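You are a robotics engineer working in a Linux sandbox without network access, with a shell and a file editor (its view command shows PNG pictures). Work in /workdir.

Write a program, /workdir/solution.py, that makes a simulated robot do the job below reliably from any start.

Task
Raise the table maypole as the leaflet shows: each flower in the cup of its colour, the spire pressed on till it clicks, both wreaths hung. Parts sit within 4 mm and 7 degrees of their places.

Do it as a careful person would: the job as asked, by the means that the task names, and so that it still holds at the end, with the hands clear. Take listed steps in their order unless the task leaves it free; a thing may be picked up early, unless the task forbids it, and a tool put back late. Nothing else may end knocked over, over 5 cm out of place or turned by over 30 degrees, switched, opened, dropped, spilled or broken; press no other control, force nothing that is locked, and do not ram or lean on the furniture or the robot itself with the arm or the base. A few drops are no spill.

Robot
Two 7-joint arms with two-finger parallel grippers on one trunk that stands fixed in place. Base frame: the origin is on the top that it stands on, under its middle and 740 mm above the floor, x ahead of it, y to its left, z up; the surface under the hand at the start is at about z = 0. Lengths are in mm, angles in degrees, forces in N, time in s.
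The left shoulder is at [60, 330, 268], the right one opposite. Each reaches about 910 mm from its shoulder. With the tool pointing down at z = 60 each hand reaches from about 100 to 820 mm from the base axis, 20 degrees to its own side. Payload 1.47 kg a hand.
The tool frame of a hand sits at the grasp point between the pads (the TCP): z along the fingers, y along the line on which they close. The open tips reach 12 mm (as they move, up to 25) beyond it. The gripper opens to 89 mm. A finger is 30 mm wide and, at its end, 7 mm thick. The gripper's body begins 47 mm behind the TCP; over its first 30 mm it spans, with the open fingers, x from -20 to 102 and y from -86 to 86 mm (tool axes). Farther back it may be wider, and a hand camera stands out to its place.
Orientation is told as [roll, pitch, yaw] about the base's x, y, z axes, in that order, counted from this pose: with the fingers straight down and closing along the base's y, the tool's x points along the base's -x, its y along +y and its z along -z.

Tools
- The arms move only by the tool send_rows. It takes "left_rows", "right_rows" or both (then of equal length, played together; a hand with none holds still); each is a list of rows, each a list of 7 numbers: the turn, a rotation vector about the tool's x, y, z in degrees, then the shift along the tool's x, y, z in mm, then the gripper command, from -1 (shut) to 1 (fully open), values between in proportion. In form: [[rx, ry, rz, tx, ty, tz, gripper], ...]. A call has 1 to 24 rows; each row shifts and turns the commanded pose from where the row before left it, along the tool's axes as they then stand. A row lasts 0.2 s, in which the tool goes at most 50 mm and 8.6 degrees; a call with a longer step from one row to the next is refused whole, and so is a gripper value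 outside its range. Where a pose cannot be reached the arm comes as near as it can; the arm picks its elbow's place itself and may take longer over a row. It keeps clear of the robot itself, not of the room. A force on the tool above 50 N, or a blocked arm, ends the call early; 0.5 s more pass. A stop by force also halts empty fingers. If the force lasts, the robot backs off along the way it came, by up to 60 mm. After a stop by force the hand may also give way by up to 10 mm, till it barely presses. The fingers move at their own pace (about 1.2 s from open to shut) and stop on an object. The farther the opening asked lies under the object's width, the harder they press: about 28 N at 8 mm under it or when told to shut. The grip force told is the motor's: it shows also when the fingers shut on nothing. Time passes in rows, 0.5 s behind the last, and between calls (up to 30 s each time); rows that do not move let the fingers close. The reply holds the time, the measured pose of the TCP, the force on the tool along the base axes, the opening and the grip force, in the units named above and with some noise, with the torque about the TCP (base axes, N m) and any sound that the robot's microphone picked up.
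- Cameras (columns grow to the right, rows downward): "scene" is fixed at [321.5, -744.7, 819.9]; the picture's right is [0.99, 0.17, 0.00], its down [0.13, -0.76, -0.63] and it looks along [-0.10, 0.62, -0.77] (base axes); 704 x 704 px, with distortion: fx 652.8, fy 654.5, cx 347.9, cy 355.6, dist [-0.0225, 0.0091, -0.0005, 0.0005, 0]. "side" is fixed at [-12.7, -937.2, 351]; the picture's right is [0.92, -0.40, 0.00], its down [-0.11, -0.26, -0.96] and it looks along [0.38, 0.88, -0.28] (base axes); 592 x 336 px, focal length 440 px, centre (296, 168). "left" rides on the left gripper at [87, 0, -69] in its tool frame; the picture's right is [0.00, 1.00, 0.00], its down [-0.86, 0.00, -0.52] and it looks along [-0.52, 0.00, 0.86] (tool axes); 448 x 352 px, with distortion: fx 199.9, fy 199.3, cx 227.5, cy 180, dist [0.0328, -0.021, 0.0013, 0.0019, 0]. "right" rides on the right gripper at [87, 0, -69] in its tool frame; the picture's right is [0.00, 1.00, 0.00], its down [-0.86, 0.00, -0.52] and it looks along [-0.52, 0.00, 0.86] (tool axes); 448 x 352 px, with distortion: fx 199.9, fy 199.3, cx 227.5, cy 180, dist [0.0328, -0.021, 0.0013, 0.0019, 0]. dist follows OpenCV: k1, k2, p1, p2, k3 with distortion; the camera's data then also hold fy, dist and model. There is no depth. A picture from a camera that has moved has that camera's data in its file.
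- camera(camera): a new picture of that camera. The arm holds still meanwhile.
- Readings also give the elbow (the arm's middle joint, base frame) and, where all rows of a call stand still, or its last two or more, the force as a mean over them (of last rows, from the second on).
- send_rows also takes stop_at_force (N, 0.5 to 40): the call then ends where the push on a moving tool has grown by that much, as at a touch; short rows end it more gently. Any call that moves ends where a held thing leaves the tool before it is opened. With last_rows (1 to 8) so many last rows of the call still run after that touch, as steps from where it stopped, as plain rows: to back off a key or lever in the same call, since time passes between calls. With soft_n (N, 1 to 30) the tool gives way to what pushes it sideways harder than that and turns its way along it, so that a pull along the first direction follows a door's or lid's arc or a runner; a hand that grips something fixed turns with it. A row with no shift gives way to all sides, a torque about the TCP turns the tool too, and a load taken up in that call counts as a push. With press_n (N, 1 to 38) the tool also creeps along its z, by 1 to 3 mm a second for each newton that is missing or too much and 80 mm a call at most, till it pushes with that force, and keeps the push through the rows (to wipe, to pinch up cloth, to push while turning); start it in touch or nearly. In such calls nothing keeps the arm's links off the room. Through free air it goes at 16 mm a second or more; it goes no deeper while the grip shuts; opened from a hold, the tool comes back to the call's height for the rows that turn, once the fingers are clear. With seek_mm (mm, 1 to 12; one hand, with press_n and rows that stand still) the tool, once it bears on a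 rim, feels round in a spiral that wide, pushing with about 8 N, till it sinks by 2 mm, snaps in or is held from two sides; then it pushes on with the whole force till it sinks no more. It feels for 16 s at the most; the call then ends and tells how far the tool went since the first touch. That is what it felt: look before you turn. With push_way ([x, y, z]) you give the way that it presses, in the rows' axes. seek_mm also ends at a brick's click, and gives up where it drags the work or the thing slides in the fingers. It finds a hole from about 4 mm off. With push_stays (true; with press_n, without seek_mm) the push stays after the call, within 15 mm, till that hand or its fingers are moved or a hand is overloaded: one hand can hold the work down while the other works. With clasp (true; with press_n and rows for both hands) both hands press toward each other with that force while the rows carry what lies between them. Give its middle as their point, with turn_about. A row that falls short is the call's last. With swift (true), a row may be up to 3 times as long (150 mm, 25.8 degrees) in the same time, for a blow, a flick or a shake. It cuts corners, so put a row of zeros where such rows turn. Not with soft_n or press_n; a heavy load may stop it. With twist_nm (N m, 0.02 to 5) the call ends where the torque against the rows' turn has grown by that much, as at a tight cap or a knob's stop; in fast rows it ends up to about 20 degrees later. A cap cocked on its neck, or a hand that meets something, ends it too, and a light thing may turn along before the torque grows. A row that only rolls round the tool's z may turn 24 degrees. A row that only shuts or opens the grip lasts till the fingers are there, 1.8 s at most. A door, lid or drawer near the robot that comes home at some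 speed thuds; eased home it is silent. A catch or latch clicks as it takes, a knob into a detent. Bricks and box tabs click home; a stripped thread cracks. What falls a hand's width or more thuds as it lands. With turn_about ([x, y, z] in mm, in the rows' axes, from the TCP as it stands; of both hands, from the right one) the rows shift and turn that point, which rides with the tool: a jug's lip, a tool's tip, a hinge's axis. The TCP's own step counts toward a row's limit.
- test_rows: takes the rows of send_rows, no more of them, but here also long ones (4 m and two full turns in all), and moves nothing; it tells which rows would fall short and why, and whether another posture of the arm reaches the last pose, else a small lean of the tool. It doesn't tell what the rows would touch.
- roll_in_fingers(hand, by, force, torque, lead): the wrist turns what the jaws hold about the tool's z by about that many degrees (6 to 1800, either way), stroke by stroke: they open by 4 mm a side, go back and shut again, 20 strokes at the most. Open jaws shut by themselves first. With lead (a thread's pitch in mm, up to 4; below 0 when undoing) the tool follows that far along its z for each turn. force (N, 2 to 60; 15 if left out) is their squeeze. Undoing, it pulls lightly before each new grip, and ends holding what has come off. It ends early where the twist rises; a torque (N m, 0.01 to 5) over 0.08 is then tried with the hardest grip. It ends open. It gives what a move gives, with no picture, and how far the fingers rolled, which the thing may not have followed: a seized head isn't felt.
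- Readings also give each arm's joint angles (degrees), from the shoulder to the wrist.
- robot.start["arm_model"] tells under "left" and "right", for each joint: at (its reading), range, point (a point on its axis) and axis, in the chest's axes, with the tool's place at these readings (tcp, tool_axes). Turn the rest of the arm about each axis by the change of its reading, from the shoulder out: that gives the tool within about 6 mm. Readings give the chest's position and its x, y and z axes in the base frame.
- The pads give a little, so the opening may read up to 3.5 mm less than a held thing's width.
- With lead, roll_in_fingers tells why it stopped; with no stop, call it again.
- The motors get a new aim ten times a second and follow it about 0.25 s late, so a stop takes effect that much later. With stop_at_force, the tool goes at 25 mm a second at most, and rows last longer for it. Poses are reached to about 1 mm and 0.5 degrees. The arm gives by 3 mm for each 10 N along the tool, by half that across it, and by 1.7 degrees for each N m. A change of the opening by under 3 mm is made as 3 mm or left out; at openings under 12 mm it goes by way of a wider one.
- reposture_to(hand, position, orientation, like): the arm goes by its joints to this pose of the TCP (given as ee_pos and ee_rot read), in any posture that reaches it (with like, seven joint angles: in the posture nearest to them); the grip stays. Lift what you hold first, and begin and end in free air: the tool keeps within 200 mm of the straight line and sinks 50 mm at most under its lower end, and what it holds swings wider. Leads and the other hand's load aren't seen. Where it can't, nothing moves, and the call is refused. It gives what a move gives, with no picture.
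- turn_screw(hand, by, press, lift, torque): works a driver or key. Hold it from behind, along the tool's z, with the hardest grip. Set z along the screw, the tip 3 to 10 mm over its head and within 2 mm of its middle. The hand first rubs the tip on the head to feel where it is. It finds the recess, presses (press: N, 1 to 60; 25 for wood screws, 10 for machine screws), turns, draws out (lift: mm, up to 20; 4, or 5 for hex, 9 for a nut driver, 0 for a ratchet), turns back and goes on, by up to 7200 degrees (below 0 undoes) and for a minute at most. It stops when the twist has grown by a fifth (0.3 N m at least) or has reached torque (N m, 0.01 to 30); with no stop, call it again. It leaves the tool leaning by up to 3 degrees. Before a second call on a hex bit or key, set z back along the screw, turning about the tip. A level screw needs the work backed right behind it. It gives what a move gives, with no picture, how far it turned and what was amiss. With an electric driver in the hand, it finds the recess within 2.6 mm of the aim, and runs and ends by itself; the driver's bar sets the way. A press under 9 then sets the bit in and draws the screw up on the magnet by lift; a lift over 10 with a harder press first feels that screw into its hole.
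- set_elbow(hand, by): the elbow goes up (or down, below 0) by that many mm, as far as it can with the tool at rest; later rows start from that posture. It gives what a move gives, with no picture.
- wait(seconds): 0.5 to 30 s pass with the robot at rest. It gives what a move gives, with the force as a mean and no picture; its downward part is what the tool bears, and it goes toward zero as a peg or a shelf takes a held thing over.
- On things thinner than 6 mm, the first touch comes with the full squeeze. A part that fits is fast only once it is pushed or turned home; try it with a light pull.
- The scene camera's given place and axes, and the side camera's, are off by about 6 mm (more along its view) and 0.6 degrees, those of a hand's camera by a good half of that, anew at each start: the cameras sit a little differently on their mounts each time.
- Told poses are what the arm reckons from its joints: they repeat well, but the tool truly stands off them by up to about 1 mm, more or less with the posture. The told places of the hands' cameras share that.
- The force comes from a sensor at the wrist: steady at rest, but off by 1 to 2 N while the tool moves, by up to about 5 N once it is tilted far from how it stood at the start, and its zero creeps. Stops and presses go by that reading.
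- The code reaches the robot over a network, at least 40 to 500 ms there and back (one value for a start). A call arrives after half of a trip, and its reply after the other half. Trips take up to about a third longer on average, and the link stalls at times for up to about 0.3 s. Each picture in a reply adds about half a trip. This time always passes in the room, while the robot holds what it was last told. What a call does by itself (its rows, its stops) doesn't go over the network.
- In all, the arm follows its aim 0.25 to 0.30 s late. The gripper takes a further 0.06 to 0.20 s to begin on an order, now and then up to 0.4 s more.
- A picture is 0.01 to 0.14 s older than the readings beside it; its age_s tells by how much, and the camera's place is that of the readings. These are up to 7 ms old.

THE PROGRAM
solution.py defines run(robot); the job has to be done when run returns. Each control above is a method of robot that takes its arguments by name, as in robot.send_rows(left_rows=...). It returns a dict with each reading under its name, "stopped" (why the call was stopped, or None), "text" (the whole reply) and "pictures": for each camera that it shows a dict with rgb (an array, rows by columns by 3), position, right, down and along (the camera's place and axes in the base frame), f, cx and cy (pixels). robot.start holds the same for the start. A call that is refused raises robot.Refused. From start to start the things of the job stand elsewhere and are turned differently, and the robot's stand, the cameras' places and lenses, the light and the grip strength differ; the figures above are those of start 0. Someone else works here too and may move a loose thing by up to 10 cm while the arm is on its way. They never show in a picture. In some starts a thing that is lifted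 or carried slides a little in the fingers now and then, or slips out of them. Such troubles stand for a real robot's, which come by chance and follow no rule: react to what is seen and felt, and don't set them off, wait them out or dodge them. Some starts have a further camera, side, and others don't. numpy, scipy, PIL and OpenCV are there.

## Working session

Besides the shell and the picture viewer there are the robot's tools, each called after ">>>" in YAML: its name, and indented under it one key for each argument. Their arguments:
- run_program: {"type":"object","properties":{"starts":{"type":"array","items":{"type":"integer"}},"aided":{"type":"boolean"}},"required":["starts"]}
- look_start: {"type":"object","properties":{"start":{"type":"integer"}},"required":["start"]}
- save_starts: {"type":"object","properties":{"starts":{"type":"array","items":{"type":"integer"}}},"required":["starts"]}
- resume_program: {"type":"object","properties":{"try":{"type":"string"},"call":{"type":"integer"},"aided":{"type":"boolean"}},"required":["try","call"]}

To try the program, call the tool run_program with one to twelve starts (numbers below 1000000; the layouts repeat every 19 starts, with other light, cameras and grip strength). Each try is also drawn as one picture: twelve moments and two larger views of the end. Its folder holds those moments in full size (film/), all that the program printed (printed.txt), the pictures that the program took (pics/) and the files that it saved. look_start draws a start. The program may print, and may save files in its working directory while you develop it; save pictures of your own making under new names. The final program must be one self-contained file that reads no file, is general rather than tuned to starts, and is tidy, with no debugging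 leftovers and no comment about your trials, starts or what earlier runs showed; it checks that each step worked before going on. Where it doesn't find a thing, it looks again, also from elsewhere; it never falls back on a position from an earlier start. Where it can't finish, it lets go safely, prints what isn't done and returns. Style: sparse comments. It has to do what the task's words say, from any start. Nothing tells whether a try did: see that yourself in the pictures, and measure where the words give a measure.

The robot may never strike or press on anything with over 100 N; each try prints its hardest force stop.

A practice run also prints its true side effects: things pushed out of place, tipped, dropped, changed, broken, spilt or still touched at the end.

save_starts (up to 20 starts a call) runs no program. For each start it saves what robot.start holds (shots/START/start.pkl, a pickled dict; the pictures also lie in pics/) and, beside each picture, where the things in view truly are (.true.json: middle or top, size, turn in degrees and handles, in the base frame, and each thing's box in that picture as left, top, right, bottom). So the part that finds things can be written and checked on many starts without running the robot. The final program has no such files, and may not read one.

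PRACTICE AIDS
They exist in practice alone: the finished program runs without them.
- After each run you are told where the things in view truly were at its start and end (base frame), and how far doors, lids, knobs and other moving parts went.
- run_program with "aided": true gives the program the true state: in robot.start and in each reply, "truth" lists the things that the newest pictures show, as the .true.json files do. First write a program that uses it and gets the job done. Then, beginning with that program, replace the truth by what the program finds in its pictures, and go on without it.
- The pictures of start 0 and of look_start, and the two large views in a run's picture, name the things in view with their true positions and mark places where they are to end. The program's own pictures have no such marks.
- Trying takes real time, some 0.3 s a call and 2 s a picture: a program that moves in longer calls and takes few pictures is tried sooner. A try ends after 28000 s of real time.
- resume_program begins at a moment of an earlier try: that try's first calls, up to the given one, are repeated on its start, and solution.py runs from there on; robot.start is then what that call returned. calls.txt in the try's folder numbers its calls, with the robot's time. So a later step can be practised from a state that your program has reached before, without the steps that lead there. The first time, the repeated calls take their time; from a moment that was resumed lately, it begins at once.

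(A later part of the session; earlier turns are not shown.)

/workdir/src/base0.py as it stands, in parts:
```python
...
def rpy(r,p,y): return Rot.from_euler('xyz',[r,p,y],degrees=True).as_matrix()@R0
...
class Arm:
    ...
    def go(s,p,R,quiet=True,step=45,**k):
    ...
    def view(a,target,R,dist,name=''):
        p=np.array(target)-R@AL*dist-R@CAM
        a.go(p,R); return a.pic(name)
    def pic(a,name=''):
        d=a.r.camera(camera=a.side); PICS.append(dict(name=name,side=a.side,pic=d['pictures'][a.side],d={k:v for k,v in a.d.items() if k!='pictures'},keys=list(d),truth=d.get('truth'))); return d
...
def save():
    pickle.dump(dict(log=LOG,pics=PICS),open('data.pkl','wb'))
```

>>> run_program:
  starts: [7]
  aided: true

```text
start 7: the program ran to its end; ended at 119 s after 118 calls; force stops 0; side effects: none; picture: runs/004_start7/film.png
truly, at the start (base frame, mm): maypole foot middle [365.0, -73.0, 22.0], turned 57.0 degrees; white wooden flower middle [479.0, 168.0, 32.0], turned -128.0 degrees; blue wooden flower middle [322.0, 187.0, 32.0], turned 116.0 degrees; yellow wooden flower middle [382.0, 201.0, 32.0], turned -133.0 degrees; red wooden flower middle [216.0, 228.0, 23.0], turned -143.0 degrees; purple wooden flower middle [406.0, 140.0, 32.0], turned 165.0 degrees; orange wooden flower middle [440.0, 275.0, 32.0], turned 95.0 degrees; pink wooden flower middle [203.0, 317.0, 23.0], turned -98.0 degrees; maypole mast middle [277.0, -385.0, 25.0], turned 180.0 degrees; crossbar middle [346.0, -382.0, 45.0], turned -90.0 degrees; wooden wreath middle [436.0, -327.0, 37.0], turned -90.0 degrees; wooden wreath middle [436.0, -437.0, 37.0], turned -90.0 degrees; maypole spire middle [488.0, 233.0, 19.0], turned 74.0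 degrees; flower board middle [391.0, 218.0, 12.0], turned -90.0 degrees; maypole leaflet middle [648.0, -82.0, 133.0], turned -90.0 degrees; pole board middle [391.0, -382.0, 27.0], turned -90.0 degrees
truly, at the end (base frame, mm): maypole foot middle [365.0, -73.0, 22.0], turned 57.0 degrees; white wooden flower middle [479.0, 168.0, 32.0], turned -128.0 degrees; blue wooden flower middle [322.0, 187.0, 32.0], turned 116.0 degrees; yellow wooden flower middle [382.0, 201.0, 32.0], turned -133.0 degrees; red wooden flower middle [216.0, 228.0, 23.0], turned -143.0 degrees; purple wooden flower middle [406.0, 140.0, 32.0], turned 165.0 degrees; orange wooden flower middle [440.0, 275.0, 32.0], turned 95.0 degrees; pink wooden flower middle [203.0, 317.0, 23.0], turned -98.0 degrees; maypole mast middle [277.0, -385.0, 25.0], turned 180.0 degrees; crossbar middle [346.0, -382.0, 45.0], turned -90.0 degrees; wooden wreath middle [436.0, -327.0, 37.0], turned -90.0 degrees; wooden wreath middle [436.0, -437.0, 37.0], turned -90.0 degrees; maypole spire middle [488.0, 233.0, 19.0], turned 74.0 degrees; pole board middle [391.0, -382.0, 27.0], turned -90.0 degrees; maypole leaflet middle [648.0, -82.0, 133.0], turned -90.0 degrees; flower board middle [391.0, 218.0, 12.0], turned -90.0 degrees
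truly, parts that move: cake box left lid wing turns from 90 (shut) to 0 (open) degrees: 0 at the start, 0 to 0 on the way, 0 at the end
 228.0, 23.0], 'size': [26.0, 26.0, 46.0], 'yaw': -143.0, 'tilt': 0, 'foot_top_z': [0.0, 46.0]}, {'name': 'purple wooden flower', 'centre': [406.0, 140.0, 32.0], 'size': [26.0, 26.0, 46.0], 'yaw': 165.0, 'tilt': 0, 'foot_top_z': [9.0, 55.0]}, {'name': 'orange wooden flower', 'centre': [440.0, 275.0, 32.0], 'size': [26.0, 26.0, 46.0], 'yaw': 95.0, 'tilt': 0, 'foot_top_z': [9.0, 55.0]}, {'name': 'pink wooden flower', 'centre': [203.0, 317.0, 23.0], 'size': [26.0, 26.0, 46.0], 'yaw': -98.0, 'tilt': 0, 'foot_top_z': [0.0, 46.0]}, {'name': 'maypole mast', 'centre': [277.0, -385.0, 25.0], 'size': [16.0, 16.0, 205.0], 'yaw': 180.0, 'tilt': 90, 'foot_top_z': [16.0, 34.0]}, {'name': 'crossbar', 'centre': [346.0, -382.0, 45.0], 'size': [190.0, 22.0, 51.0], 'yaw': -90.0, 'tilt': 0, 'foot_top_z': [19.0, 70.0]}, {'name': 'wooden wreath', 'centre': [436.0, -327.0, 37.0], 'size': [56.0, 56.0, 12.0], 'yaw': -90.0, 'tilt': 90, 'foot_top_z': [9.0, 65.0]}, {'name': 'wooden wreath', 'centre': [436.0, -437.0, 37.0], 'size': [56.0, 56.0, 12.0], 'yaw': -90.0, 'tilt': 90, 'foot_top_z': [9.0, 65.0]}, {'name': 'maypole spire', 'centre': [488.0, 233.0, 19.0], 'size': [22.0, 22.0, 82.0], 'yaw': 74.0, 'tilt': 87, 'foot_top_z': [5.0, 32.0]}, {'name': 'flower board', 'centre': [391.0, 218.0, 12.0], 'size': [290.0, 320.0, 23.0], 'yaw': -90.0, 'tilt': 0, 'foot_top_z': [0.0, 23.0]}, {'name': 'maypole leaflet', 'centre': [648.0, -82.0, 133.0], 'size': [420.0, 193.0, 265.0], 'yaw': -90.0, 'tilt': 0, 'foot_top_z': [0.0, 265.0]}, {'name': 'pole board', 'centre': [391.0, -382.0, 27.0], 'size': [290.0, 320.0, 54.0], 'yaw': -90.0, 'tilt': 0, 'foot_top_z': [0.0, 54.0]}], 'pictures':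 {}}
go [ 247.  -290.   109.7] [ 28.4 -26.7  25.5] [0.0, 18.0, -180.0] [51.6, -110.3, -53.6, 181.1, -67.6, 98.2, 49.0] None [-0.1, -0.7, 0.2]
go [ 247.  -475.   109.7] [ 29.3 149.6  25.2] [0.0, 18.0, -180.0] [51.6, -114.9, -55.5, 180.8, -69.8, 102.8, 47.6] None [-0.3, -0.4, 0.2]
go [ 312.2 -382.   119.9] [-22.4  36.9  10.8] [0.1, 20.0, -179.9] [44.1, -115.6, -61.8, 181.0, -75.7, 100.4, 40.6] None [-0.2, -0.2, 0.1]
go [ 313.8 -302.   109.8] [-18.8 -36.1  18.8] [-0.1, 20.6, -180.0] [46.8, -115.7, -63.5, 181.0, -78.4, 100.5, 42.9] None [-0.5, -0.6, 0.4]
go [ 249.2 -290.   105.7] [11.4 -0.1  0.9] [-0.3, -13.1, 0.1] [65.1, -115.7, -63.9, 181.2, -76.2, 109.6, -118.7] None [-0.2, -0.2, 0.3]
go [ 249.2 -475.   105.7] [ 12.8 173.3   1.5] [-0.3, -12.9, 0.1] [60.6, -115.8, -63.7, 181.2, -75.4, 109.0, -122.8] None [0.1, 0.1, -0.2]
```

```bash
cd /workdir; ls runs/004_start7; head -2 runs/004_start7/printed.txt | sed "s/'truth'.*//" ; python3 -c "
import pickle,numpy as np
D=pickle.load(open('runs/004_start7/data.pkl','rb'))
print(D['pics'][0]['keys']); print(D['pics'][0]['d']['text'])
for l in D['log'][:24]: print(l['side'],l['p'].round(),l['rm'],l['q'])
"
```

```text
calls.txt
data.pkl
film
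film.png
pics
printed.txt
solution.py
{'stopped': None, 'text': 'right hand would fall short: row 2 (row 2: joint 2, 7 at its end (1 is at the shoulder); short by 1.0 mm and 6.0 degrees; another posture of the arm reaches the last pose)', 'right hand would fall short': 'row 2 (row 2: joint 2, 7 at its end (1 is at the shoulder); short by 1.0 mm and 6.0 degrees; another posture of the arm reaches the last pose)', 
{'stopped': None, 'text': "right hand would fall short: row 2 (row 2: the arm would meet the robot's body; short by 40.0 mm and 0.0 degrees; no clear posture reaches the last pose from here; it does with the tool turned by [-30.0, 0.0, 0.0] degrees about the base axes)", 'right hand would fall short': "row 2 (row 2: the arm would meet the robot's body; short by 40.0 mm and 0.0 degrees; no clear posture reaches the last pose from here; it does with the tool turned by [-30.0, 0.0, 0.0] degrees about the base axes)", 
['stopped', 'text', 'taken', 'truth', 'pictures']
time: 5.7
left_ee_pos: [329.8, 380.4, 300.3]
left_ee_rot: [0.0, 0.0, 0.0]
left_wrist_force: [0.0, 0.0, 0.0]
left_mean force: [-0.08, -0.06, 0.05]
left_moment: [0.0, -0.01, 0.0]
left_gripper_width: 88.8
left_grasp_force: 0.0
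left_joint angles: [33.3, -49.2, -29.4, 138.6, -21.9, 86.8, -165.7]
left_elbow: [-86.1, 457.0, 494.0]
right_ee_pos: [403.0, -72.8, 98.8]
right_ee_rot: [0.2, 29.8, 0.3]
right_wrist_force: [-0.4, 0.3, -0.4]
right_mean force: [-0.16, 0.67, -0.28]
right_moment: [-0.05, -0.04, 0.03]
right_gripper_width: 88.8
right_grasp_force: 0.1
right_joint angles: [48.4, 23.5, -21.1, 109.6, 21.8, 77.1, -163.7]
right_elbow: [182.0, -221.9, 517.1]
right joints allow a turn about the tool's z of: [360.0, -10.0]
chest position: [-0.2, -0.1, 268.0]
chest axes: [[1.0, 0.0, 0.0], [0.0, 1.0, 0.0], [0.0, 0.0, 1.0]]
left [330. 380. 300.] [0.0, 0.0, 0.0] [33.4, -49.2, -29.4, 138.6, -21.9, 86.8, -165.7]
right [365. -73. 200.] [0.0, 0.2, 0.0] [57.6, -12.0, -16.8, 134.0, -4.0, 57.7, -136.7]
right [403. -73.  99.] [0.2, 29.8, 0.3] [48.4, 23.5, -21.1, 109.6, 21.8, 77.1, -163.7]
right [354. -73. 126.] [-0.2, 0.0, 0.0] [59.3, -6.4, -18.1, 142.0, -3.1, 44.3, -136.4]
right [385. -73.  89.] [0.1, 9.8, 0.2] [56.5, 8.1, -20.9, 131.4, 11.4, 49.6, -152.6]
right [ 384. -106.   99.] [-0.1, 30.1, -59.8] [46.3, 3.1, -25.2, 139.0, 41.0, 51.7, -129.1]
right [359. -63. 126.] [0.1, 0.0, -59.8] [53.8, -4.3, -12.1, 139.9, -1.3, 44.2, -77.6]
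right [375. -90.  89.] [0.0, 9.9, -59.9] [50.8, -0.2, -17.2, 143.3, 16.3, 37.4, -99.5]
right [ 346. -106.   99.] [-0.1, 30.1, -120.0] [68.9, -16.9, -25.8, 165.6, 61.0, 1.9, -78.5]
right [371. -63. 126.] [0.1, 0.1, -120.0] [30.0, -2.8, 10.6, 138.4, 0.7, 44.3, -19.9]
right [355. -90.  89.] [0.1, 10.3, -119.9] [30.7, -7.5, 8.1, 154.4, 11.6, 23.9, -31.5]
right [327. -73.  99.] [0.0, 30.3, -179.9] [-7.5, -26.0, 64.2, 163.7, -10.3, 11.2, 67.5]
right [376. -73. 126.] [-0.3, 0.0, 179.9] [1.8, -4.0, 37.0, 138.7, 3.8, 44.3, 36.1]
right [345. -73.  89.] [-0.1, 10.1, 180.0] [3.1, -7.8, 42.0, 151.9, -4.2, 26.8, 48.8]
right [346. -40.  99.] [-0.4, 30.1, 119.9] [6.0, 16.9, 54.6, 127.5, -43.1, 67.7, 147.3]
right [371. -83. 126.] [-0.2, -0.1, 120.1] [-11.7, -7.8, 49.9, 140.8, 8.7, 44.4, 91.7]
right [355. -56.  89.] [0.1, 10.1, 119.9] [-10.8, 5.0, 57.5, 138.4, -20.2, 43.8, 122.2]
right [365. -73. 220.] [0.3, 0.2, -120.0] [4.7, -15.7, 33.0, 131.8, 9.4, 61.6, -27.8]
right [ 365. -273.  220.] [0.0, 0.0, -90.0] [3.8, -31.5, 5.9, 146.8, 3.4, 64.6, -82.6]
right [ 346. -382.  200.] [0.0, 0.0, -90.0] [-4.6, -35.0, -5.2, 152.5, -3.3, 62.4, -97.3]
right [ 277. -320.  110.] [0.1, 25.0, -89.9] [0.3, -40.2, -22.1, 171.9, 12.2, 53.9, -114.1]
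right [ 277. -505.  110.] [0.1, 25.0, -89.9] [-4.6, -15.3, -45.7, 149.2, 6.6, 60.5, -141.7]
right [ 346. -416.  120.] [0.1, 24.9, -89.9] [4.4, -16.7, -34.9, 151.1, 15.0, 55.8, -128.4]
right [ 346. -334.  110.] [0.1, 24.9, -89.9] [9.7, -21.5, -26.7, 159.1, 19.6, 48.6, -119.0]
```

```bash
cd /workdir; cat > dev.py <<'E'
import numpy as np, cv2, pickle
from scipy.spatial.transform import Rotation as Rot
from scipy.optimize import least_squares
np.set_printoptions(precision=2,suppress=True,linewidth=160)
class C:
    def __init__(s,p,cal=np.zeros(7)):
        s.rgb=p['rgb']; R=np.array([p['right'],p['down'],p['along']]).T
        u,_,v=np.linalg.svd(R);R=u@v
        s.p=np.array(p['position'])+R@cal[:3]; s.R=R@Rot.from_rotvec(np.radians(cal[3:6])).as_matrix()
        k=1+(cal[6]/100 if len(cal)>6 else 0)
        s.K=np.array([[p['f']*k,0,p['cx']],[0,p.get('fy',p['f'])*k,p['cy']],[0,0,1]]); s.D=np.array(p.get('dist',np.zeros(5)),float)
    def proj(s,P):
        P=np.asarray(P,float);X=(P.reshape(-1,3)-s.p)@s.R
        x=X[:,0]/X[:,2];y=X[:,1]/X[:,2];r=x*x+y*y;k1,k2,p1,p2,k3=s.D
        f=1+k1*r+k2*r*r
        u=x*f+2*p1*x*y+p2*(r+2*x*x);v=y*f+p1*(r+2*y*y)+2*p2*x*y
        return np.stack([u*s.K[0,0]+s.K[0,2],v*s.K[1,1]+s.K[1,2]],-1).reshape(P.shape[:-1]+(2,))
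    def ortho(s,o,a,b,ra,rb,res):
        A=np.arange(ra[0],ra[1],res);B=np.arange(rb[0],rb[1],res)
        P=np.array(o,float)+A[None,:,None]*np.array(a,float)+B[:,None,None]*np.array(b,float)
        uv=s.proj(P).astype(np.float32)
        return cv2.remap(s.rgb,uv[...,0],uv[...,1],cv2.INTER_CUBIC)
def grid(im,ra,rb,res,step=5,lab=10):
    im=im.copy()
    for v in np.arange(np.ceil(ra[0]/step)*step,ra[1],step):
        x=int(round((v-ra[0])/res)); 
        for w in np.arange(np.ceil(rb[0]/step)*step,rb[1],step):
            y=int(round((w-rb[0])/res)); cv2.circle(im,(x,y),1,(255,0,0) if v==0 or w==0 else (0,255,255),-1)
        if v%lab==0: cv2.putText(im,str(int(v)),(x-8,10),0,0.35,(255,255,255),1)
    for w in np.arange(np.ceil(rb[0]/lab)*lab,rb[1],lab):
        cv2.putText(im,str(int(w)),(0,int(round((w-rb[0])/res))+3),0,0.35,(255,255,255),1)
    return im
def tile(ims,cols):
    h=max(i.shape[0] for i in ims);w=max(i.shape[1] for i in ims)
    M=np.zeros((h*((len(ims)+cols-1)//cols),w*cols,3),np.uint8)
    for k,i in enumerate(ims): M[(k//cols)*h:(k//cols)*h+i.shape[0],(k%cols)*w:(k%cols)*w+i.shape[1]]=i
    return M
def show(im,f='v/a.png'): cv2.imwrite(f,np.ascontiguousarray(im[...,::-1]))
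E
cat > t1.py <<'E'
from dev import *
D=pickle.load(open('runs/004_start7/data.pkl','rb'))
P=[p['pic'] for p in D['pics'] if p['name']=='foot']
def cups(x):
    a=np.radians(x[2]-90+np.arange(7)*360/7)
    return np.stack([x[0]+x[3]*np.cos(a),x[1]+x[3]*np.sin(a),np.full(7,x[4])],1)
x=np.array([365,-73,57,62,30.]);cal=np.zeros(7)
for it in range(4):
    obs=[]
    for p in P:
        c=C(p,cal);o=[]
        for q in cups(x):
            im=c.ortho(q,[1,0,0],[0,1,0],(-14,14.01),(-14,14.01),0.25).astype(float).max(2)
            yy,xx=np.mgrid[-40:41,-40:41]*0.25; r=np.hypot(xx,yy)
            k=np.clip((r-4)*2,-1,1)*(r<7.5);k[r<7.5]-=k[r<7.5].mean()
            m=cv2.matchTemplate(im.astype(np.float32),k.astype(np.float32),cv2.TM_CCOEFF_NORMED)
            j,i=np.unravel_index(m.argmax(),m.shape)
            o.append(list(c.proj(q+[(i-16)*.25,(j-16)*.25,0]))+[m.max()])
        obs.append(o)
    obs=np.array(obs)
    def res(z):
        r=[((C(p,z[5:]).proj(cups(z[:5]))-o[:,:2])*(o[:,2:]>0.6)).ravel() for p,o in zip(P,obs)]
        return np.concatenate(r+[z[5:]/[30,30,30,3,3,3,1]])
    s=least_squares(res,np.r_[x,cal],loss='soft_l1',f_scale=0.5);x=s.x[:5];cal=s.x[5:]
    print(x,cal,np.sqrt(np.mean(s.fun**2)),(obs[...,2]>0.6).mean())
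print(s.fun[:-7].reshape(len(P),7,2).mean(1).T)
np.save('v/cal4.npy',cal)
a=np.radians(x[2]);ex=[np.cos(a),np.sin(a),0];ey=[-np.sin(a),np.cos(a),0]
ims=[grid(C(P[i],cal).ortho([x[0],x[1],z],ex,ey,(-25,25),(-25,25),0.125),(-25,25),(-25,25),0.125) for i,z in ((0,43),(6,43),(2,43))]
ims+=[grid(C(P[i],cal).ortho(cups(x)[2],ex,ey,(-25,25),(-25,25),0.125),(-25,25),(-25,25),0.125) for i in (0,6,2)]
show(tile(ims,3))
E
python3 t1.py
```

```text
[364.03 -73.12  55.69  58.5   34.44] [ 1.43 -0.57  1.02 -0.06  0.1   0.91  0.23] 0.2962602698933705 0.9428571428571428
[363.98 -73.12  56.37  58.2   34.77] [ 1.29 -0.47  1.54 -0.03  0.18  0.23  0.15] 0.2766337633817334 1.0
[364.   -73.13  56.37  58.09  34.8 ] [ 1.22 -0.45  1.68 -0.02  0.2   0.26  0.2 ] 0.2803061063658331 1.0
[363.99 -73.14  56.44  58.05  34.85] [ 1.18 -0.43  1.78 -0.02  0.21  0.18  0.2 ] 0.27558545780099525 1.0
[[-0.17  0.13 -0.24 -0.39  0.4  -0.09 -0.07  0.14  0.42 -0.12  0.2   0.21 -0.28  0.08 -0.06]
 [-0.19  0.22 -0.12  0.12 -0.   -0.12 -0.36  0.04 -0.3   0.35 -0.03  0.11  0.17  0.03  0.11]]
```

View /workdir/v/a.png

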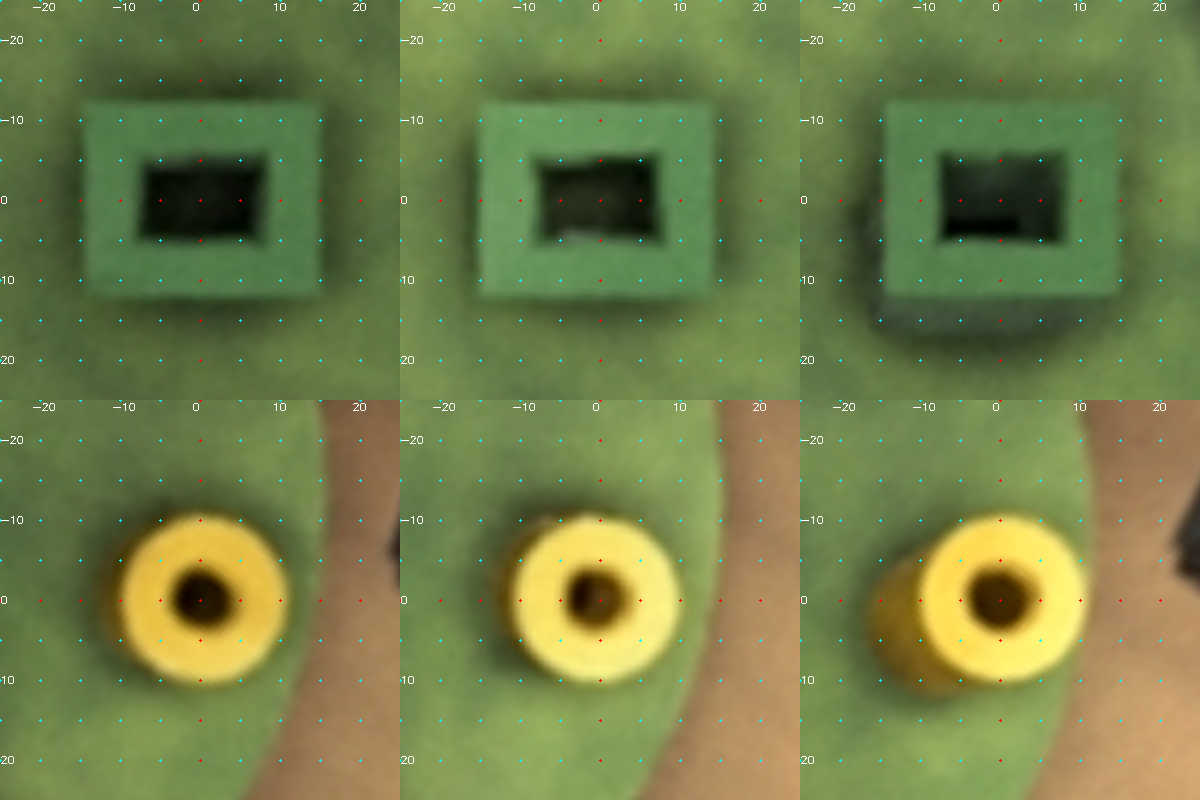

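```bash
cd /workdir; cat > t2.py <<'E'
from dev import *
D=pickle.load(open('runs/004_start7/data.pkl','rb'))
P=[p for p in D['pics'] if p['name']=='pole']
cal=np.load('v/cal4.npy')
Cs=[C(p['pic'],cal) for p in P]
for i,c in enumerate(Cs): print(i,c.p.round(),c.R[:,2].round(2),end=' | ')
ims=[cv2.putText(cv2.resize(c.rgb,None,fx=.5,fy=.5,interpolation=cv2.INTER_AREA),str(i),(3,15),0,.5,(255,255,0),2) for i,c in enumerate(Cs)]
show(tile(ims,8))
E
python3 t2.py
```

```text
0 [ 280. -270.  209.] [ 0.   -0.11 -0.99] | 1 [ 279. -455.  209.] [ 0.01 -0.11 -0.99] | 2 [ 349. -366.  219.] [ 0.01 -0.11 -0.99] | 3 [ 349. -284.  208.] [ 0.   -0.11 -0.99] | 4 [ 439. -309.  208.] [ 0.01 -0.11 -0.99] | 5 [ 279. -162.  150.] [ 0.   -0.72 -0.69] | 6 [ 279. -347.  149.] [ 0.01 -0.72 -0.69] | 7 [ 349. -275.  173.] [ 0.01 -0.72 -0.69] | 8 [ 349. -191.  152.] [ 0.01 -0.72 -0.69] | 9 [ 439. -216.  152.] [ 0.   -0.72 -0.69] | 10 [ 337. -317.  226.] [-0.23 -0.   -0.97] | 11 [ 337. -326.  226.] [-0.23 -0.01 -0.97] | 12 [ 347. -346.  224.] [-0.19 -0.01 -0.98] | 13 [ 352. -339.  223.] [-0.18 -0.   -0.98] | 14 [ 453. -327.  207.] [-0.11 -0.01 -0.99] | 15 [ 406. -291.  150.] [-0.72 -0.   -0.69] | 16 [ 405. -475.  149.] [-0.72 -0.01 -0.69] | 17 [ 453. -382.  173.] [-0.72 -0.01 -0.69] | 18 [ 457. -302.  152.] [-0.72 -0.01 -0.69] | 19 [ 278. -269.  208.] [ 0.01 -0.11 -0.99] | 20 [ 278. -454.  208.] [ 0.01 -0.11 -0.99] | 21 [ 347. -364.  218.] [ 0.01 -0.11 -0.99] | 22 [ 347. -283.  207.] [ 0.   -0.11 -0.99] | 23 [ 437. -308.  207.] [ 0.   -0.11 -0.99] | 24 [ 278. -161.  149.] [ 0.01 -0.72 -0.69] | 25 [ 278. -347.  150.] [ 0.01 -0.72 -0.69] | 26 [ 347. -274.  173.] [ 0.   -0.72 -0.69] | 27 [ 347. -191.  151.] [ 0.   -0.72 -0.69] | 28 [ 437. -216.  151.] [ 0.   -0.72 -0.69] | 29 [ 258. -288.  207.] [ 0.11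 -0.   -0.99] | 30 [ 257. -473.  207.] [ 0.11 -0.   -0.99] | 31 [ 331. -380.  217.] [ 0.11  0.   -0.99] | 32 [ 329. -299.  207.] [ 0.11  0.   -0.99] | 33 [ 419. -325.  207.] [ 0.11  0.   -0.99] | 34 [ 162. -289.  153.] [ 0.7  -0.   -0.72] | 35 [ 163. -300.  154.] [ 0.69 -0.   -0.72] | 36 [ 239. -380.  173.] [ 0.72  0.   -0.69] | 37 [ 235. -301.  151.] [ 0.72  0.   -0.69] | 38 [ 326. -327.  151.] [ 0.72  0.   -0.69] | 
```

View /workdir/v/a.png

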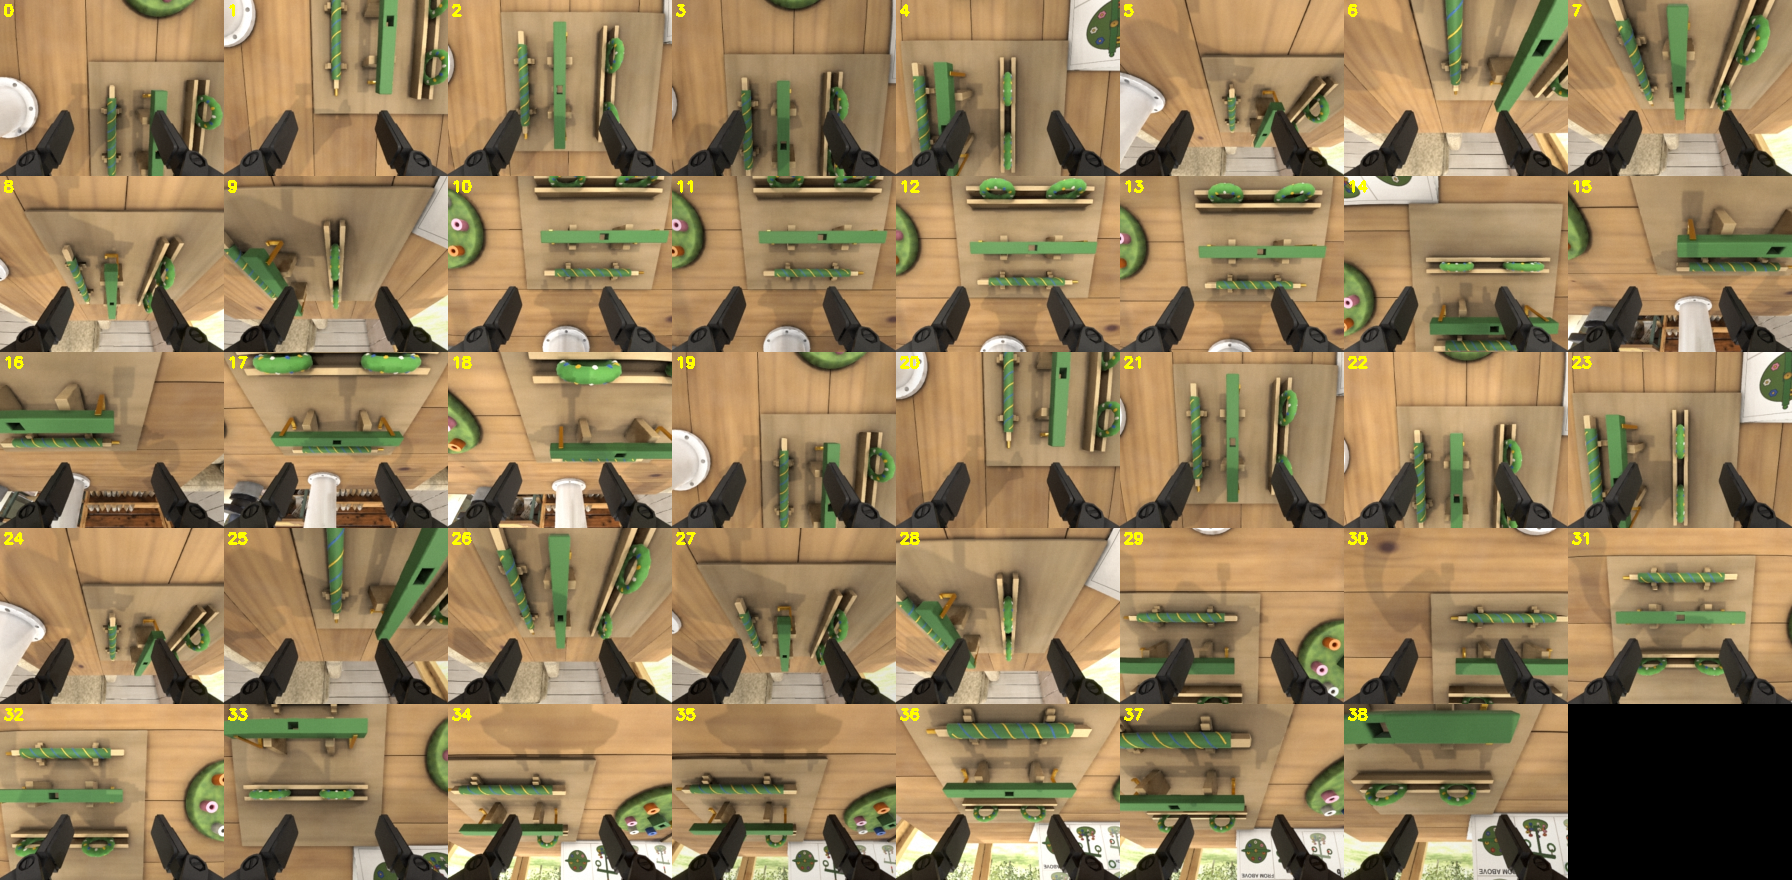

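```bash
cd /workdir; cat > t2.py <<'E'
from dev import *
D=pickle.load(open('runs/004_start7/data.pkl','rb'))
P=[p for p in D['pics'] if p['name']=='pole']
cal=np.load('v/cal4.npy')
Cs=[C(p['pic'],cal) for p in P]
def O(i,o,a,b,ra,rb,res=1/7): return grid(Cs[i].ortho(o,a,b,ra,rb,res),ra,rb,res)
X,Y,Z=np.eye(3)
ims=[O(0,[277,-385,30],Y,X,(60,120),(-20,20)),O(1,[277,-385,28],Y,X,(-115,-55),(-20,20)),O(37,[277,-385,25],Y,np.array([.8,0,.6]),(60,120),(-20,20)),O(36,[277,-385,25],Y,np.array([.72,0,.69]),(-115,-55),(-20,20)),
O(5,[277,-282.5,25],X,-Z,(-30,30),(-20,20)),O(38,[346,-382,70],Y,X,(-30,30),(-20,20)),O(31,[346,-382,70],Y,X,(-30,30),(-20,20)),O(6,[346,-382,70],Y,X,(-30,30),(-20,20)),
O(9,[346,-300,40],X,-Z,(-30,30),(-20,30)),O(28,[346,-300,40],X,-Z,(-30,30),(-20,30)),O(8,[346,-300,40],X,-Z,(-30,30),(-20,30)),O(37,[335,-300,40],Y,-Z,(-30,30),(-30,30)),
O(18,[357,-300,40],Y,-Z,(-30,30),(-30,30)),O(38,[436,-327,37],Y,-Z,(-30,30),(-30,30)),O(4,[436,-327,55],Y,X,(-30,30),(-30,30)),O(15,[357,-300,40],Y,-Z,(-30,30),(-30,30))]
show(tile(ims,4))
E
python3 t2.py
```

```text
(no output)
```

View /workdir/v/a.png

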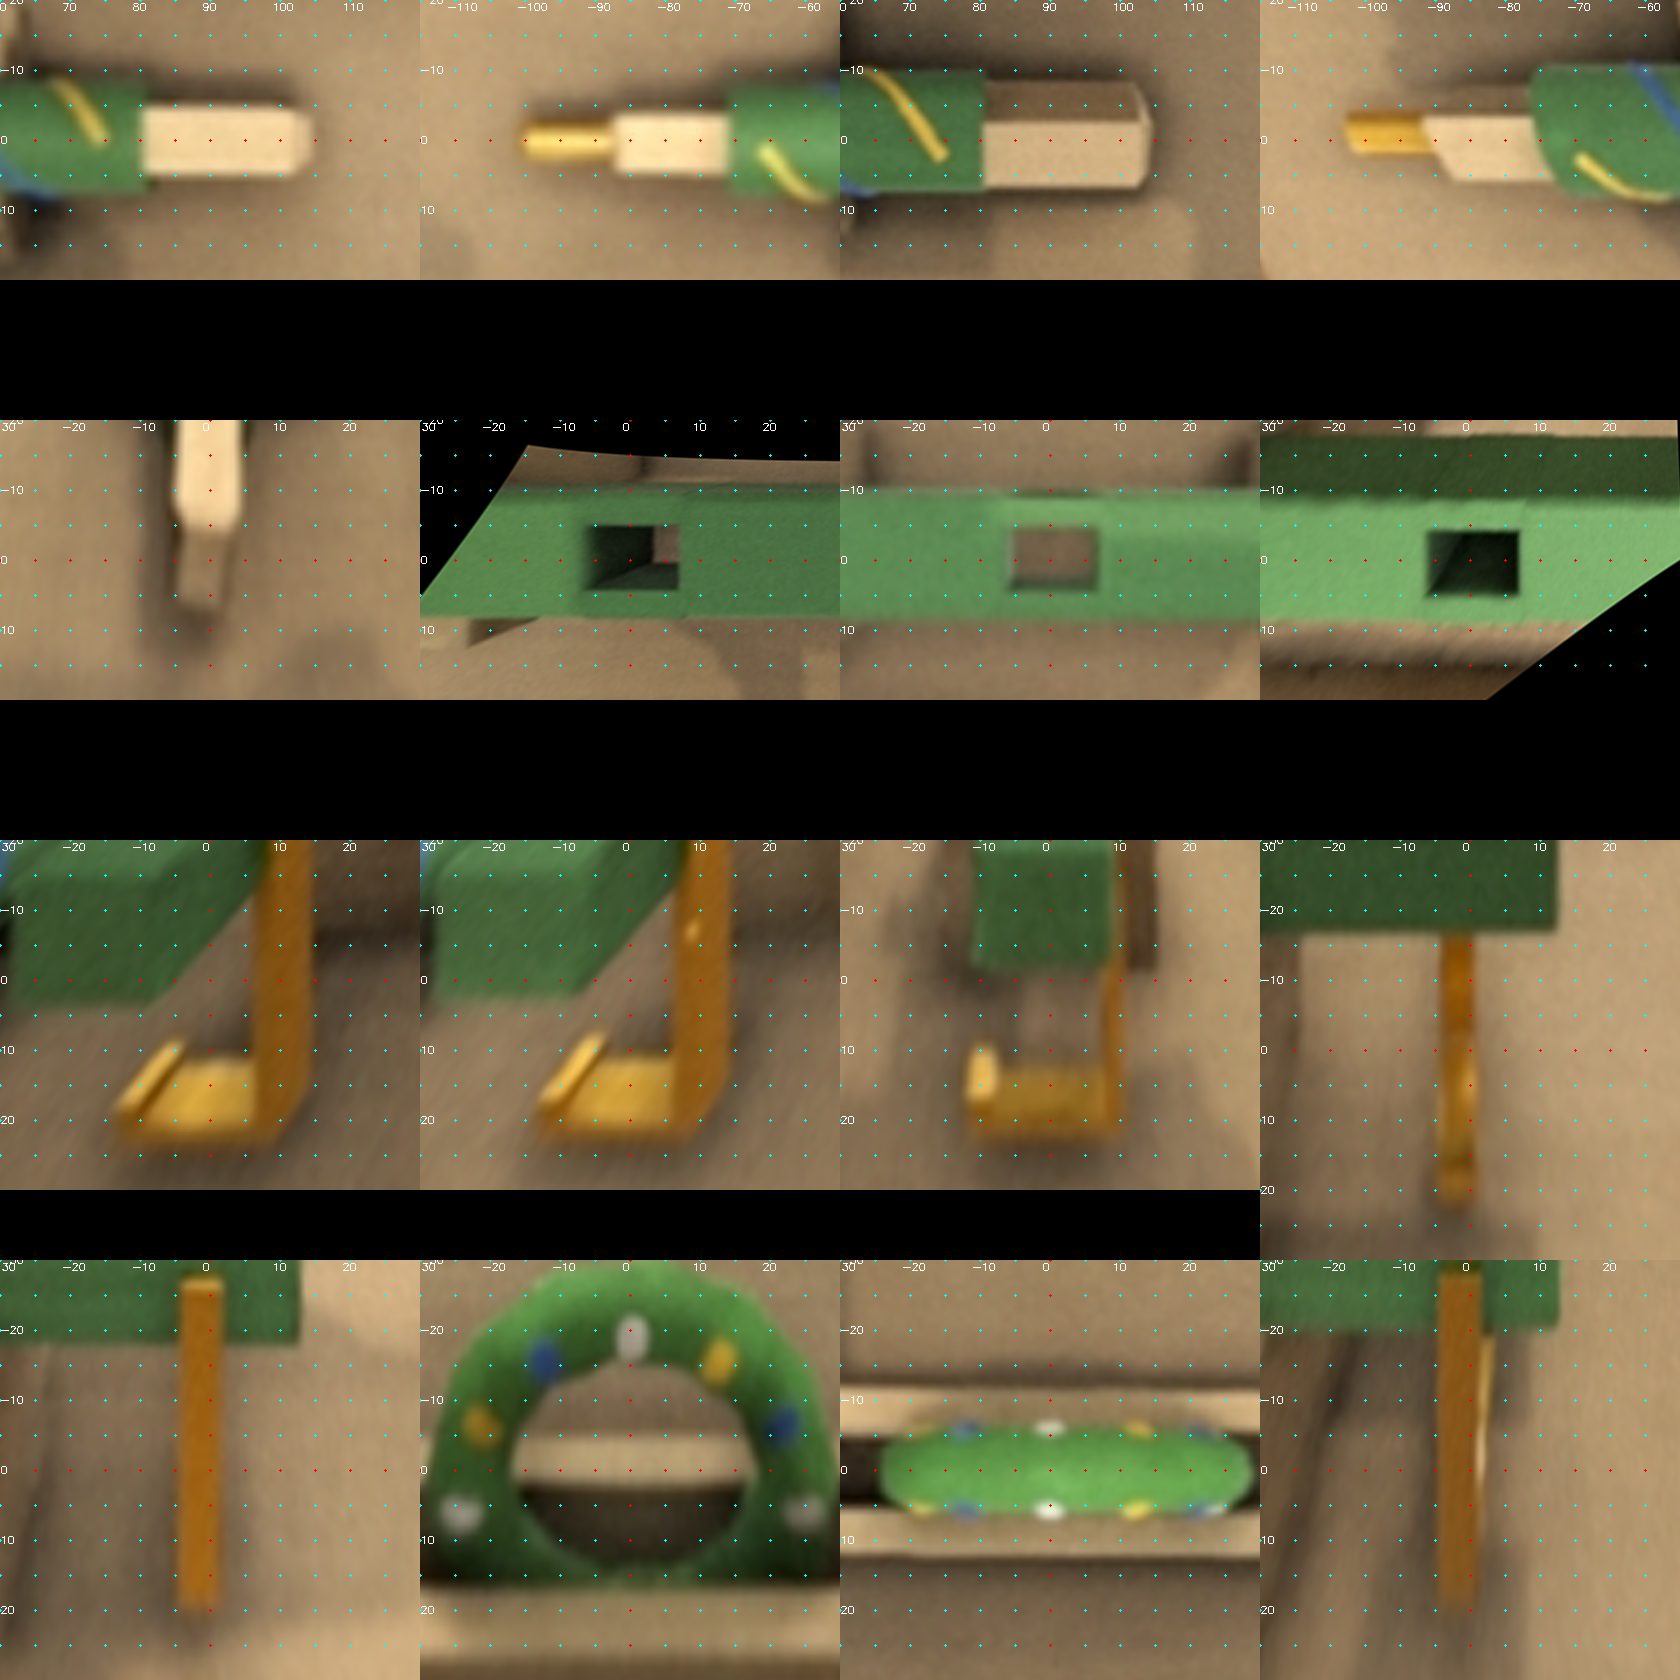

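```bash
cd /workdir; cat src/base0.py > solution.py; cat >> solution.py <<'E'
def run(robot):
    L=Arm(robot,'left');Rr=Arm(robot,'right')
    T={t['name']:t for t in robot.start['truth']}
    f=np.array(T['maypole foot']['centre'])+[0,0,10]
    Rr.go([330,-380,300],rpy(0,0,0))
    L.go([f[0],f[1],200],rpy(0,0,0))
    for yaw in (0,60,120,180):
        for pit,dist in ((30,170),(0,190)):
            L.view(f,rpy(0,pit,yaw),dist,'foot')
    L.go([f[0],f[1]+100,220],rpy(0,0,90))
    sp=np.array(T['maypole spire']['centre']); rd=np.array(T['red wooden flower']['centre']); wh=np.array(T['white wooden flower']['centre'])
    L.go([400,250,200],rpy(0,0,0))
    L.view(sp,rpy(0,30,0),150,'spire')
    L.view(sp,rpy(0,0,0),150,'spire')
    L.view(sp,rpy(0,0,90),150,'spire')
    L.view(rd,rpy(0,-10,180),170,'red')
    L.view(wh,rpy(0,0,90),170,'white')
    L.view(wh+[0,0,20],rpy(0,30,90),135,'white')
    L.view(wh,rpy(0,-30,0),170,'white')
    L.go([400,200,330],rpy(0,0,0))
    L.go([400,130,260],rpy(0,-50,-90))
    Rr.go([400,-150,200],rpy(0,0,0))
    L.pic('grip')
    for g in (0,-0.5,-1):
        Rr.g=g; robot.send_rows(right_rows=[[0,0,0,0,0,0,g]]); Rr.go(Rr.p,Rr.R); L.pic('grip'); Rr.pic('own')
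        print(g,Rr.d['right_gripper_width'])
    Rr.go([400,-150,200],rpy(0,0,-90)); L.pic('grip')
    for g in (-0.5,0,1):
        Rr.g=g; robot.send_rows(right_rows=[[0,0,0,0,0,0,g]]); Rr.go(Rr.p,Rr.R); L.pic('grip'); Rr.pic('own')
        print(g,Rr.d['right_gripper_width'])
    L.go([400,300,330],rpy(0,0,0))
    L.go([300,100,250],rpy(0,-45,180+18)); L.pic('stand')
    Rr.go([450,-230,100],rpy(0,0,0))
    for g in (1,0,-0.5,-1):
        Rr.g=g; robot.send_rows(right_rows=[[0,0,0,0,0,0,g]]); Rr.go([450,-190,40],rpy(0,0,-90))
        d=Rr.go([450,-190,0],rpy(0,0,-90),quiet=False,step=2,stop_at_force=2); print(g,d['right_ee_pos'],d['right_gripper_width'],d['right_wrist_force'],d['stopped'])
        Rr.go([450,-190,40],rpy(0,0,-90))
    save()
E
sed -i 's/            d=s.r.send_rows(\*\*{s.side+._rows.:rows\[i:i+24\]},\*\*k)/&\n            if d["stopped"]: break/' solution.py src/base0.py
```

```text
(no output)
```

>>> run_program:
  starts: [0]
  aided: true

```text
start 0: the program ran to its end; ended at 128 s after 84 calls; force stops 0; side effects: none; picture: runs/005_start0/film.png
truly, at the start (base frame, mm): maypole foot middle [313.0, -76.0, 22.0], turned 79.0 degrees; white wooden flower middle [472.0, 136.0, 32.0], turned 175.0 degrees; blue wooden flower middle [259.0, 147.0, 32.0], turned -122.0 degrees; yellow wooden flower middle [322.0, 152.0, 32.0], turned -62.0 degrees; red wooden flower middle [211.0, 353.0, 9.0], turned 8.0 degrees; purple wooden flower middle [368.0, 129.0, 32.0], turned -93.0 degrees; orange wooden flower middle [477.0, 211.0, 32.0], turned 131.0 degrees; pink wooden flower middle [200.0, 85.0, 32.0], turned 28.0 degrees; maypole mast middle [226.0, -418.0, 25.0], turned -180.0 degrees; crossbar middle [295.0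, -415.0, 45.0], turned -90.0 degrees; wooden wreath middle [385.0, -360.0, 37.0], turned -90.0 degrees; wooden wreath middle [385.0, -470.0, 37.0], turned -90.0 degrees; maypole spire middle [332.0, 312.0, 18.0], turned 94.0 degrees; maypole leaflet middle [596.0, -115.0, 133.0], turned -90.0 degrees; flower board middle [340.0, 185.0, 12.0], turned -90.0 degrees; pole board middle [340.0, -415.0, 27.0], turned -90.0 degrees
truly, at the end (base frame, mm): maypole foot middle [313.0, -76.0, 22.0], turned 79.0 degrees; white wooden flower middle [472.0, 136.0, 32.0], turned 175.0 degrees; blue wooden flower middle [259.0, 147.0, 32.0], turned -122.0 degrees; yellow wooden flower middle [322.0, 152.0, 32.0], turned -62.0 degrees; purple wooden flower middle [368.0, 129.0, 32.0], turned -93.0 degrees; orange wooden flower middle [477.0, 211.0, 32.0], turned 131.0 degrees; pink wooden flower middle [200.0, 85.0, 32.0], turned 28.0 degrees; maypole mast middle [226.0, -418.0, 25.0], turned -180.0 degrees; crossbar middle [295.0, -415.0, 45.0], turned -90.0 degrees; wooden wreath middle [385.0, -360.0, 37.0], turned -90.0 degrees; wooden wreath middle [385.0, -470.0, 37.0], turned -90.0 degrees; maypole spire middle [332.0, 312.0, 18.0], turned 94.0 degrees; maypole leaflet middle [596.0, -115.0, 133.0], turned -90.0 degrees; pole board middle [340.0, -415.0, 27.0], turned -90.0 degrees; cake box left side middle [302.0, -87.0, -138.0], turned to 0.0 degrees (shut 90.0, open 0.0); flower board middle [340.0, 185.0, 12.0], turned -90.0 degrees
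truly, parts that move: cake box left side turns from 90 (shut) to 0 (open) degrees: 0 at the start, 0 to 0 on the way, 0 at the end
go [400. 130. 260.] [-0.3 12.7 14.9] [-8.7, -40.6, -66.7] [113.4, -115.8, -53.7, 142.9, -72.6, 90.8, -175.4] None [-0.1, 0.8, -0.1]
0 44.1
-0.5 22.0
-1 0.0
-0.5 22.0
0 44.7
1 88.7
go [300. 100. 250.] [42.9 87.2 36.5] [-20.9, -24.5, -82.1] [132.7, -115.6, -39.4, 126.2, -53.4, 121.4, -175.4] None [-0.1, 0.1, -0.3]
go [ 450. -190.    0.] [ 0.2 -1.1 25.3] [-0.1, 0.0, -90.0] [65.4, 17.8, -43.3, 139.6, 25.1, 29.7, -88.7] stopped in row 9 (right hand): the force on the tool changed by as much as was asked; the commanded pose now lies on the row's line, as far along as the tool got [-1.1, 0.2, 0.5]
1 [450.2, -191.1, 25.3] 88.7 [-1.1, 0.2, 0.5] stopped in row 9 (right hand): the force on the tool changed by as much as was asked; the commanded pose now lies on the row's line, as far along as the tool got
go [ 450. -190.    0.] [ 0.3  0.2 24.4] [-0.1, 0.0, -90.0] [64.8, 17.8, -42.6, 139.6, 24.9, 29.6, -88.4] stopped in row 10 (right hand): the force on the tool changed by as much as was asked; the commanded pose now lies on the row's line, as far along as the tool got [-0.1, -0.1, 0.1]
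0 [450.3, -189.8, 24.4] 44.7 [-0.1, -0.1, 0.1] stopped in row 10 (right hand): the force on the tool changed by as much as was asked; the commanded pose now lies on the row's line, as far along as the tool got
go [ 450. -190.    0.] [ 0.   0.  26.2] [0.1, 0.1, -90.1] [64.6, 17.3, -42.5, 139.9, 24.2, 29.4, -87.9] stopped in row 9 (right hand): the force on the tool changed by as much as was asked; the commanded pose now lies on the row's line, as far along as the tool got [0.0, 0.2, 0.5]
-0.5 [450.0, -190.0, 26.2] 22.0 [0.0, 0.2, 0.5] stopped in row 9 (right hand): the force on the tool changed by as much as was asked; the commanded pose now lies on the row's line, as far along as the tool got
go [ 450. -190.    0.] [-0.2  0.1 25.1] [0.0, 0.1, -90.1] [64.0, 17.3, -41.8, 139.9, 24.0, 29.2, -87.7] stopped in row 10 (right hand): the force on the tool changed by as much as was asked; the commanded pose now lies on the row's line, as far along as the tool got [-0.3, -0.1, 0.9]
-1 [449.8, -189.9, 25.1] 0.0 [-0.3, -0.1, 0.9] stopped in row 10 (right hand): the force on the tool changed by as much as was asked; the commanded pose now lies on the row's line, as far along as the tool got
```

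```bash
cd /workdir; cat > calib.py <<'E'
from dev import *
def cups(x):
    a=np.radians(x[2]-90+np.arange(7)*360/7)
    return np.stack([x[0]+x[3]*np.cos(a),x[1]+x[3]*np.sin(a),np.full(7,x[4])],1)
def calib(P,x):
  x=np.array(list(x)+[58,34.5]);cal=np.zeros(7)
  for it in range(3):
    obs=[]
    for p in P:
        c=C(p,cal);o=[]
        for q in cups(x):
            im=c.ortho(q,[1,0,0],[0,1,0],(-16,16.01),(-16,16.01),0.25).astype(float).max(2)
            yy,xx=np.mgrid[-40:41,-40:41]*0.25; r=np.hypot(xx,yy)
            k=np.clip((r-4)*2,-1,1)*(r<7.5);k[r<7.5]-=k[r<7.5].mean()
            m=cv2.matchTemplate(im.astype(np.float32),k.astype(np.float32),cv2.TM_CCOEFF_NORMED)
            j,i=np.unravel_index(m.argmax(),m.shape)
            o.append(list(c.proj(q+[(i-24)*.25,(j-24)*.25,0]))+[m.max()])
        obs.append(o)
    obs=np.array(obs)
    def res(z):
        r=[((C(p,z[5:]).proj(cups(z[:5]))-o[:,:2])*(o[:,2:]>0.6)).ravel() for p,o in zip(P,obs)]
        return np.concatenate(r+[z[5:]/[30,30,30,3,3,3,1]])
    s=least_squares(res,np.r_[x,cal],loss='soft_l1',f_scale=0.5);x=s.x[:5];cal=s.x[5:]
  print(x,cal,np.sqrt(np.mean(s.fun**2)),(obs[...,2]>0.6).mean())
  return x,cal
E
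cat > t2.py <<'E'
from calib import *
D=pickle.load(open('runs/005_start0/data.pkl','rb'))
x,cal=calib([p['pic'] for p in D['pics'] if p['name']=='foot'],[313,-76,79])
np.save('v/cal5.npy',cal)
P=[p for p in D['pics'] if p['name']!='foot']
Cs=[C(p['pic'],cal) for p in P]
for i,c in enumerate(Cs): print(i,P[i]['name'],c.p.round(),c.R[:,2].round(2),end=' | ')
ims=[cv2.putText(cv2.resize(c.rgb,None,fx=.7,fy=.7,interpolation=cv2.INTER_AREA),str(i),(3,15),0,.5,(255,255,0),2) for i,c in enumerate(Cs)]
show(tile(ims,6))
E
python3 t2.py
```

```text
[313.09 -76.37  79.28  58.8   35.11] [ 1.83  1.92  3.01 -0.05  0.22 -0.36  0.01] 0.20848080831877433 1.0
0 spire [331. 313. 166.] [ 0.02  0.01 -1.  ] | 1 spire [258. 313. 146.] [ 0.52  0.   -0.86] | 2 spire [330. 237. 146.] [-0.01  0.52 -0.86] | 3 red [318. 350. 137.] [-0.66 -0.   -0.75] | 4 white [470.  51. 177.] [-0.01  0.52 -0.86] | 5 white [469. 135. 184.] [-0.    0.02 -1.  ] | 6 white [327. 137. 115.] [ 0.88  0.   -0.48] | 7 grip [368. 246. 271.] [ 0.26 -0.92 -0.3 ] | 8 grip [368. 246. 271.] [ 0.26 -0.92 -0.3 ] | 9 own [ 317. -149.  268.] [ 0.52  0.   -0.86] | 10 grip [368. 246. 271.] [ 0.26 -0.92 -0.3 ] | 11 own [ 317. -149.  268.] [ 0.52  0.   -0.86] | 12 grip [368. 246. 271.] [ 0.26 -0.92 -0.3 ] | 13 own [ 317. -149.  268.] [ 0.52  0.   -0.86] | 14 grip [368. 246. 271.] [ 0.26 -0.92 -0.3 ] | 15 grip [368. 246. 271.] [ 0.26 -0.92 -0.3 ] | 16 own [402. -68. 268.] [ 0.   -0.52 -0.86] | 17 grip [368. 246. 271.] [ 0.26 -0.92 -0.3 ] | 18 own [402. -68. 268.] [ 0.   -0.52 -0.86] | 19 grip [368. 246. 271.] [ 0.26 -0.92 -0.3 ] | 20 own [402. -68. 268.] [ 0.   -0.52 -0.86] | 21 stand [355. 291. 309.] [-0.19 -0.84 -0.51] | 
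```

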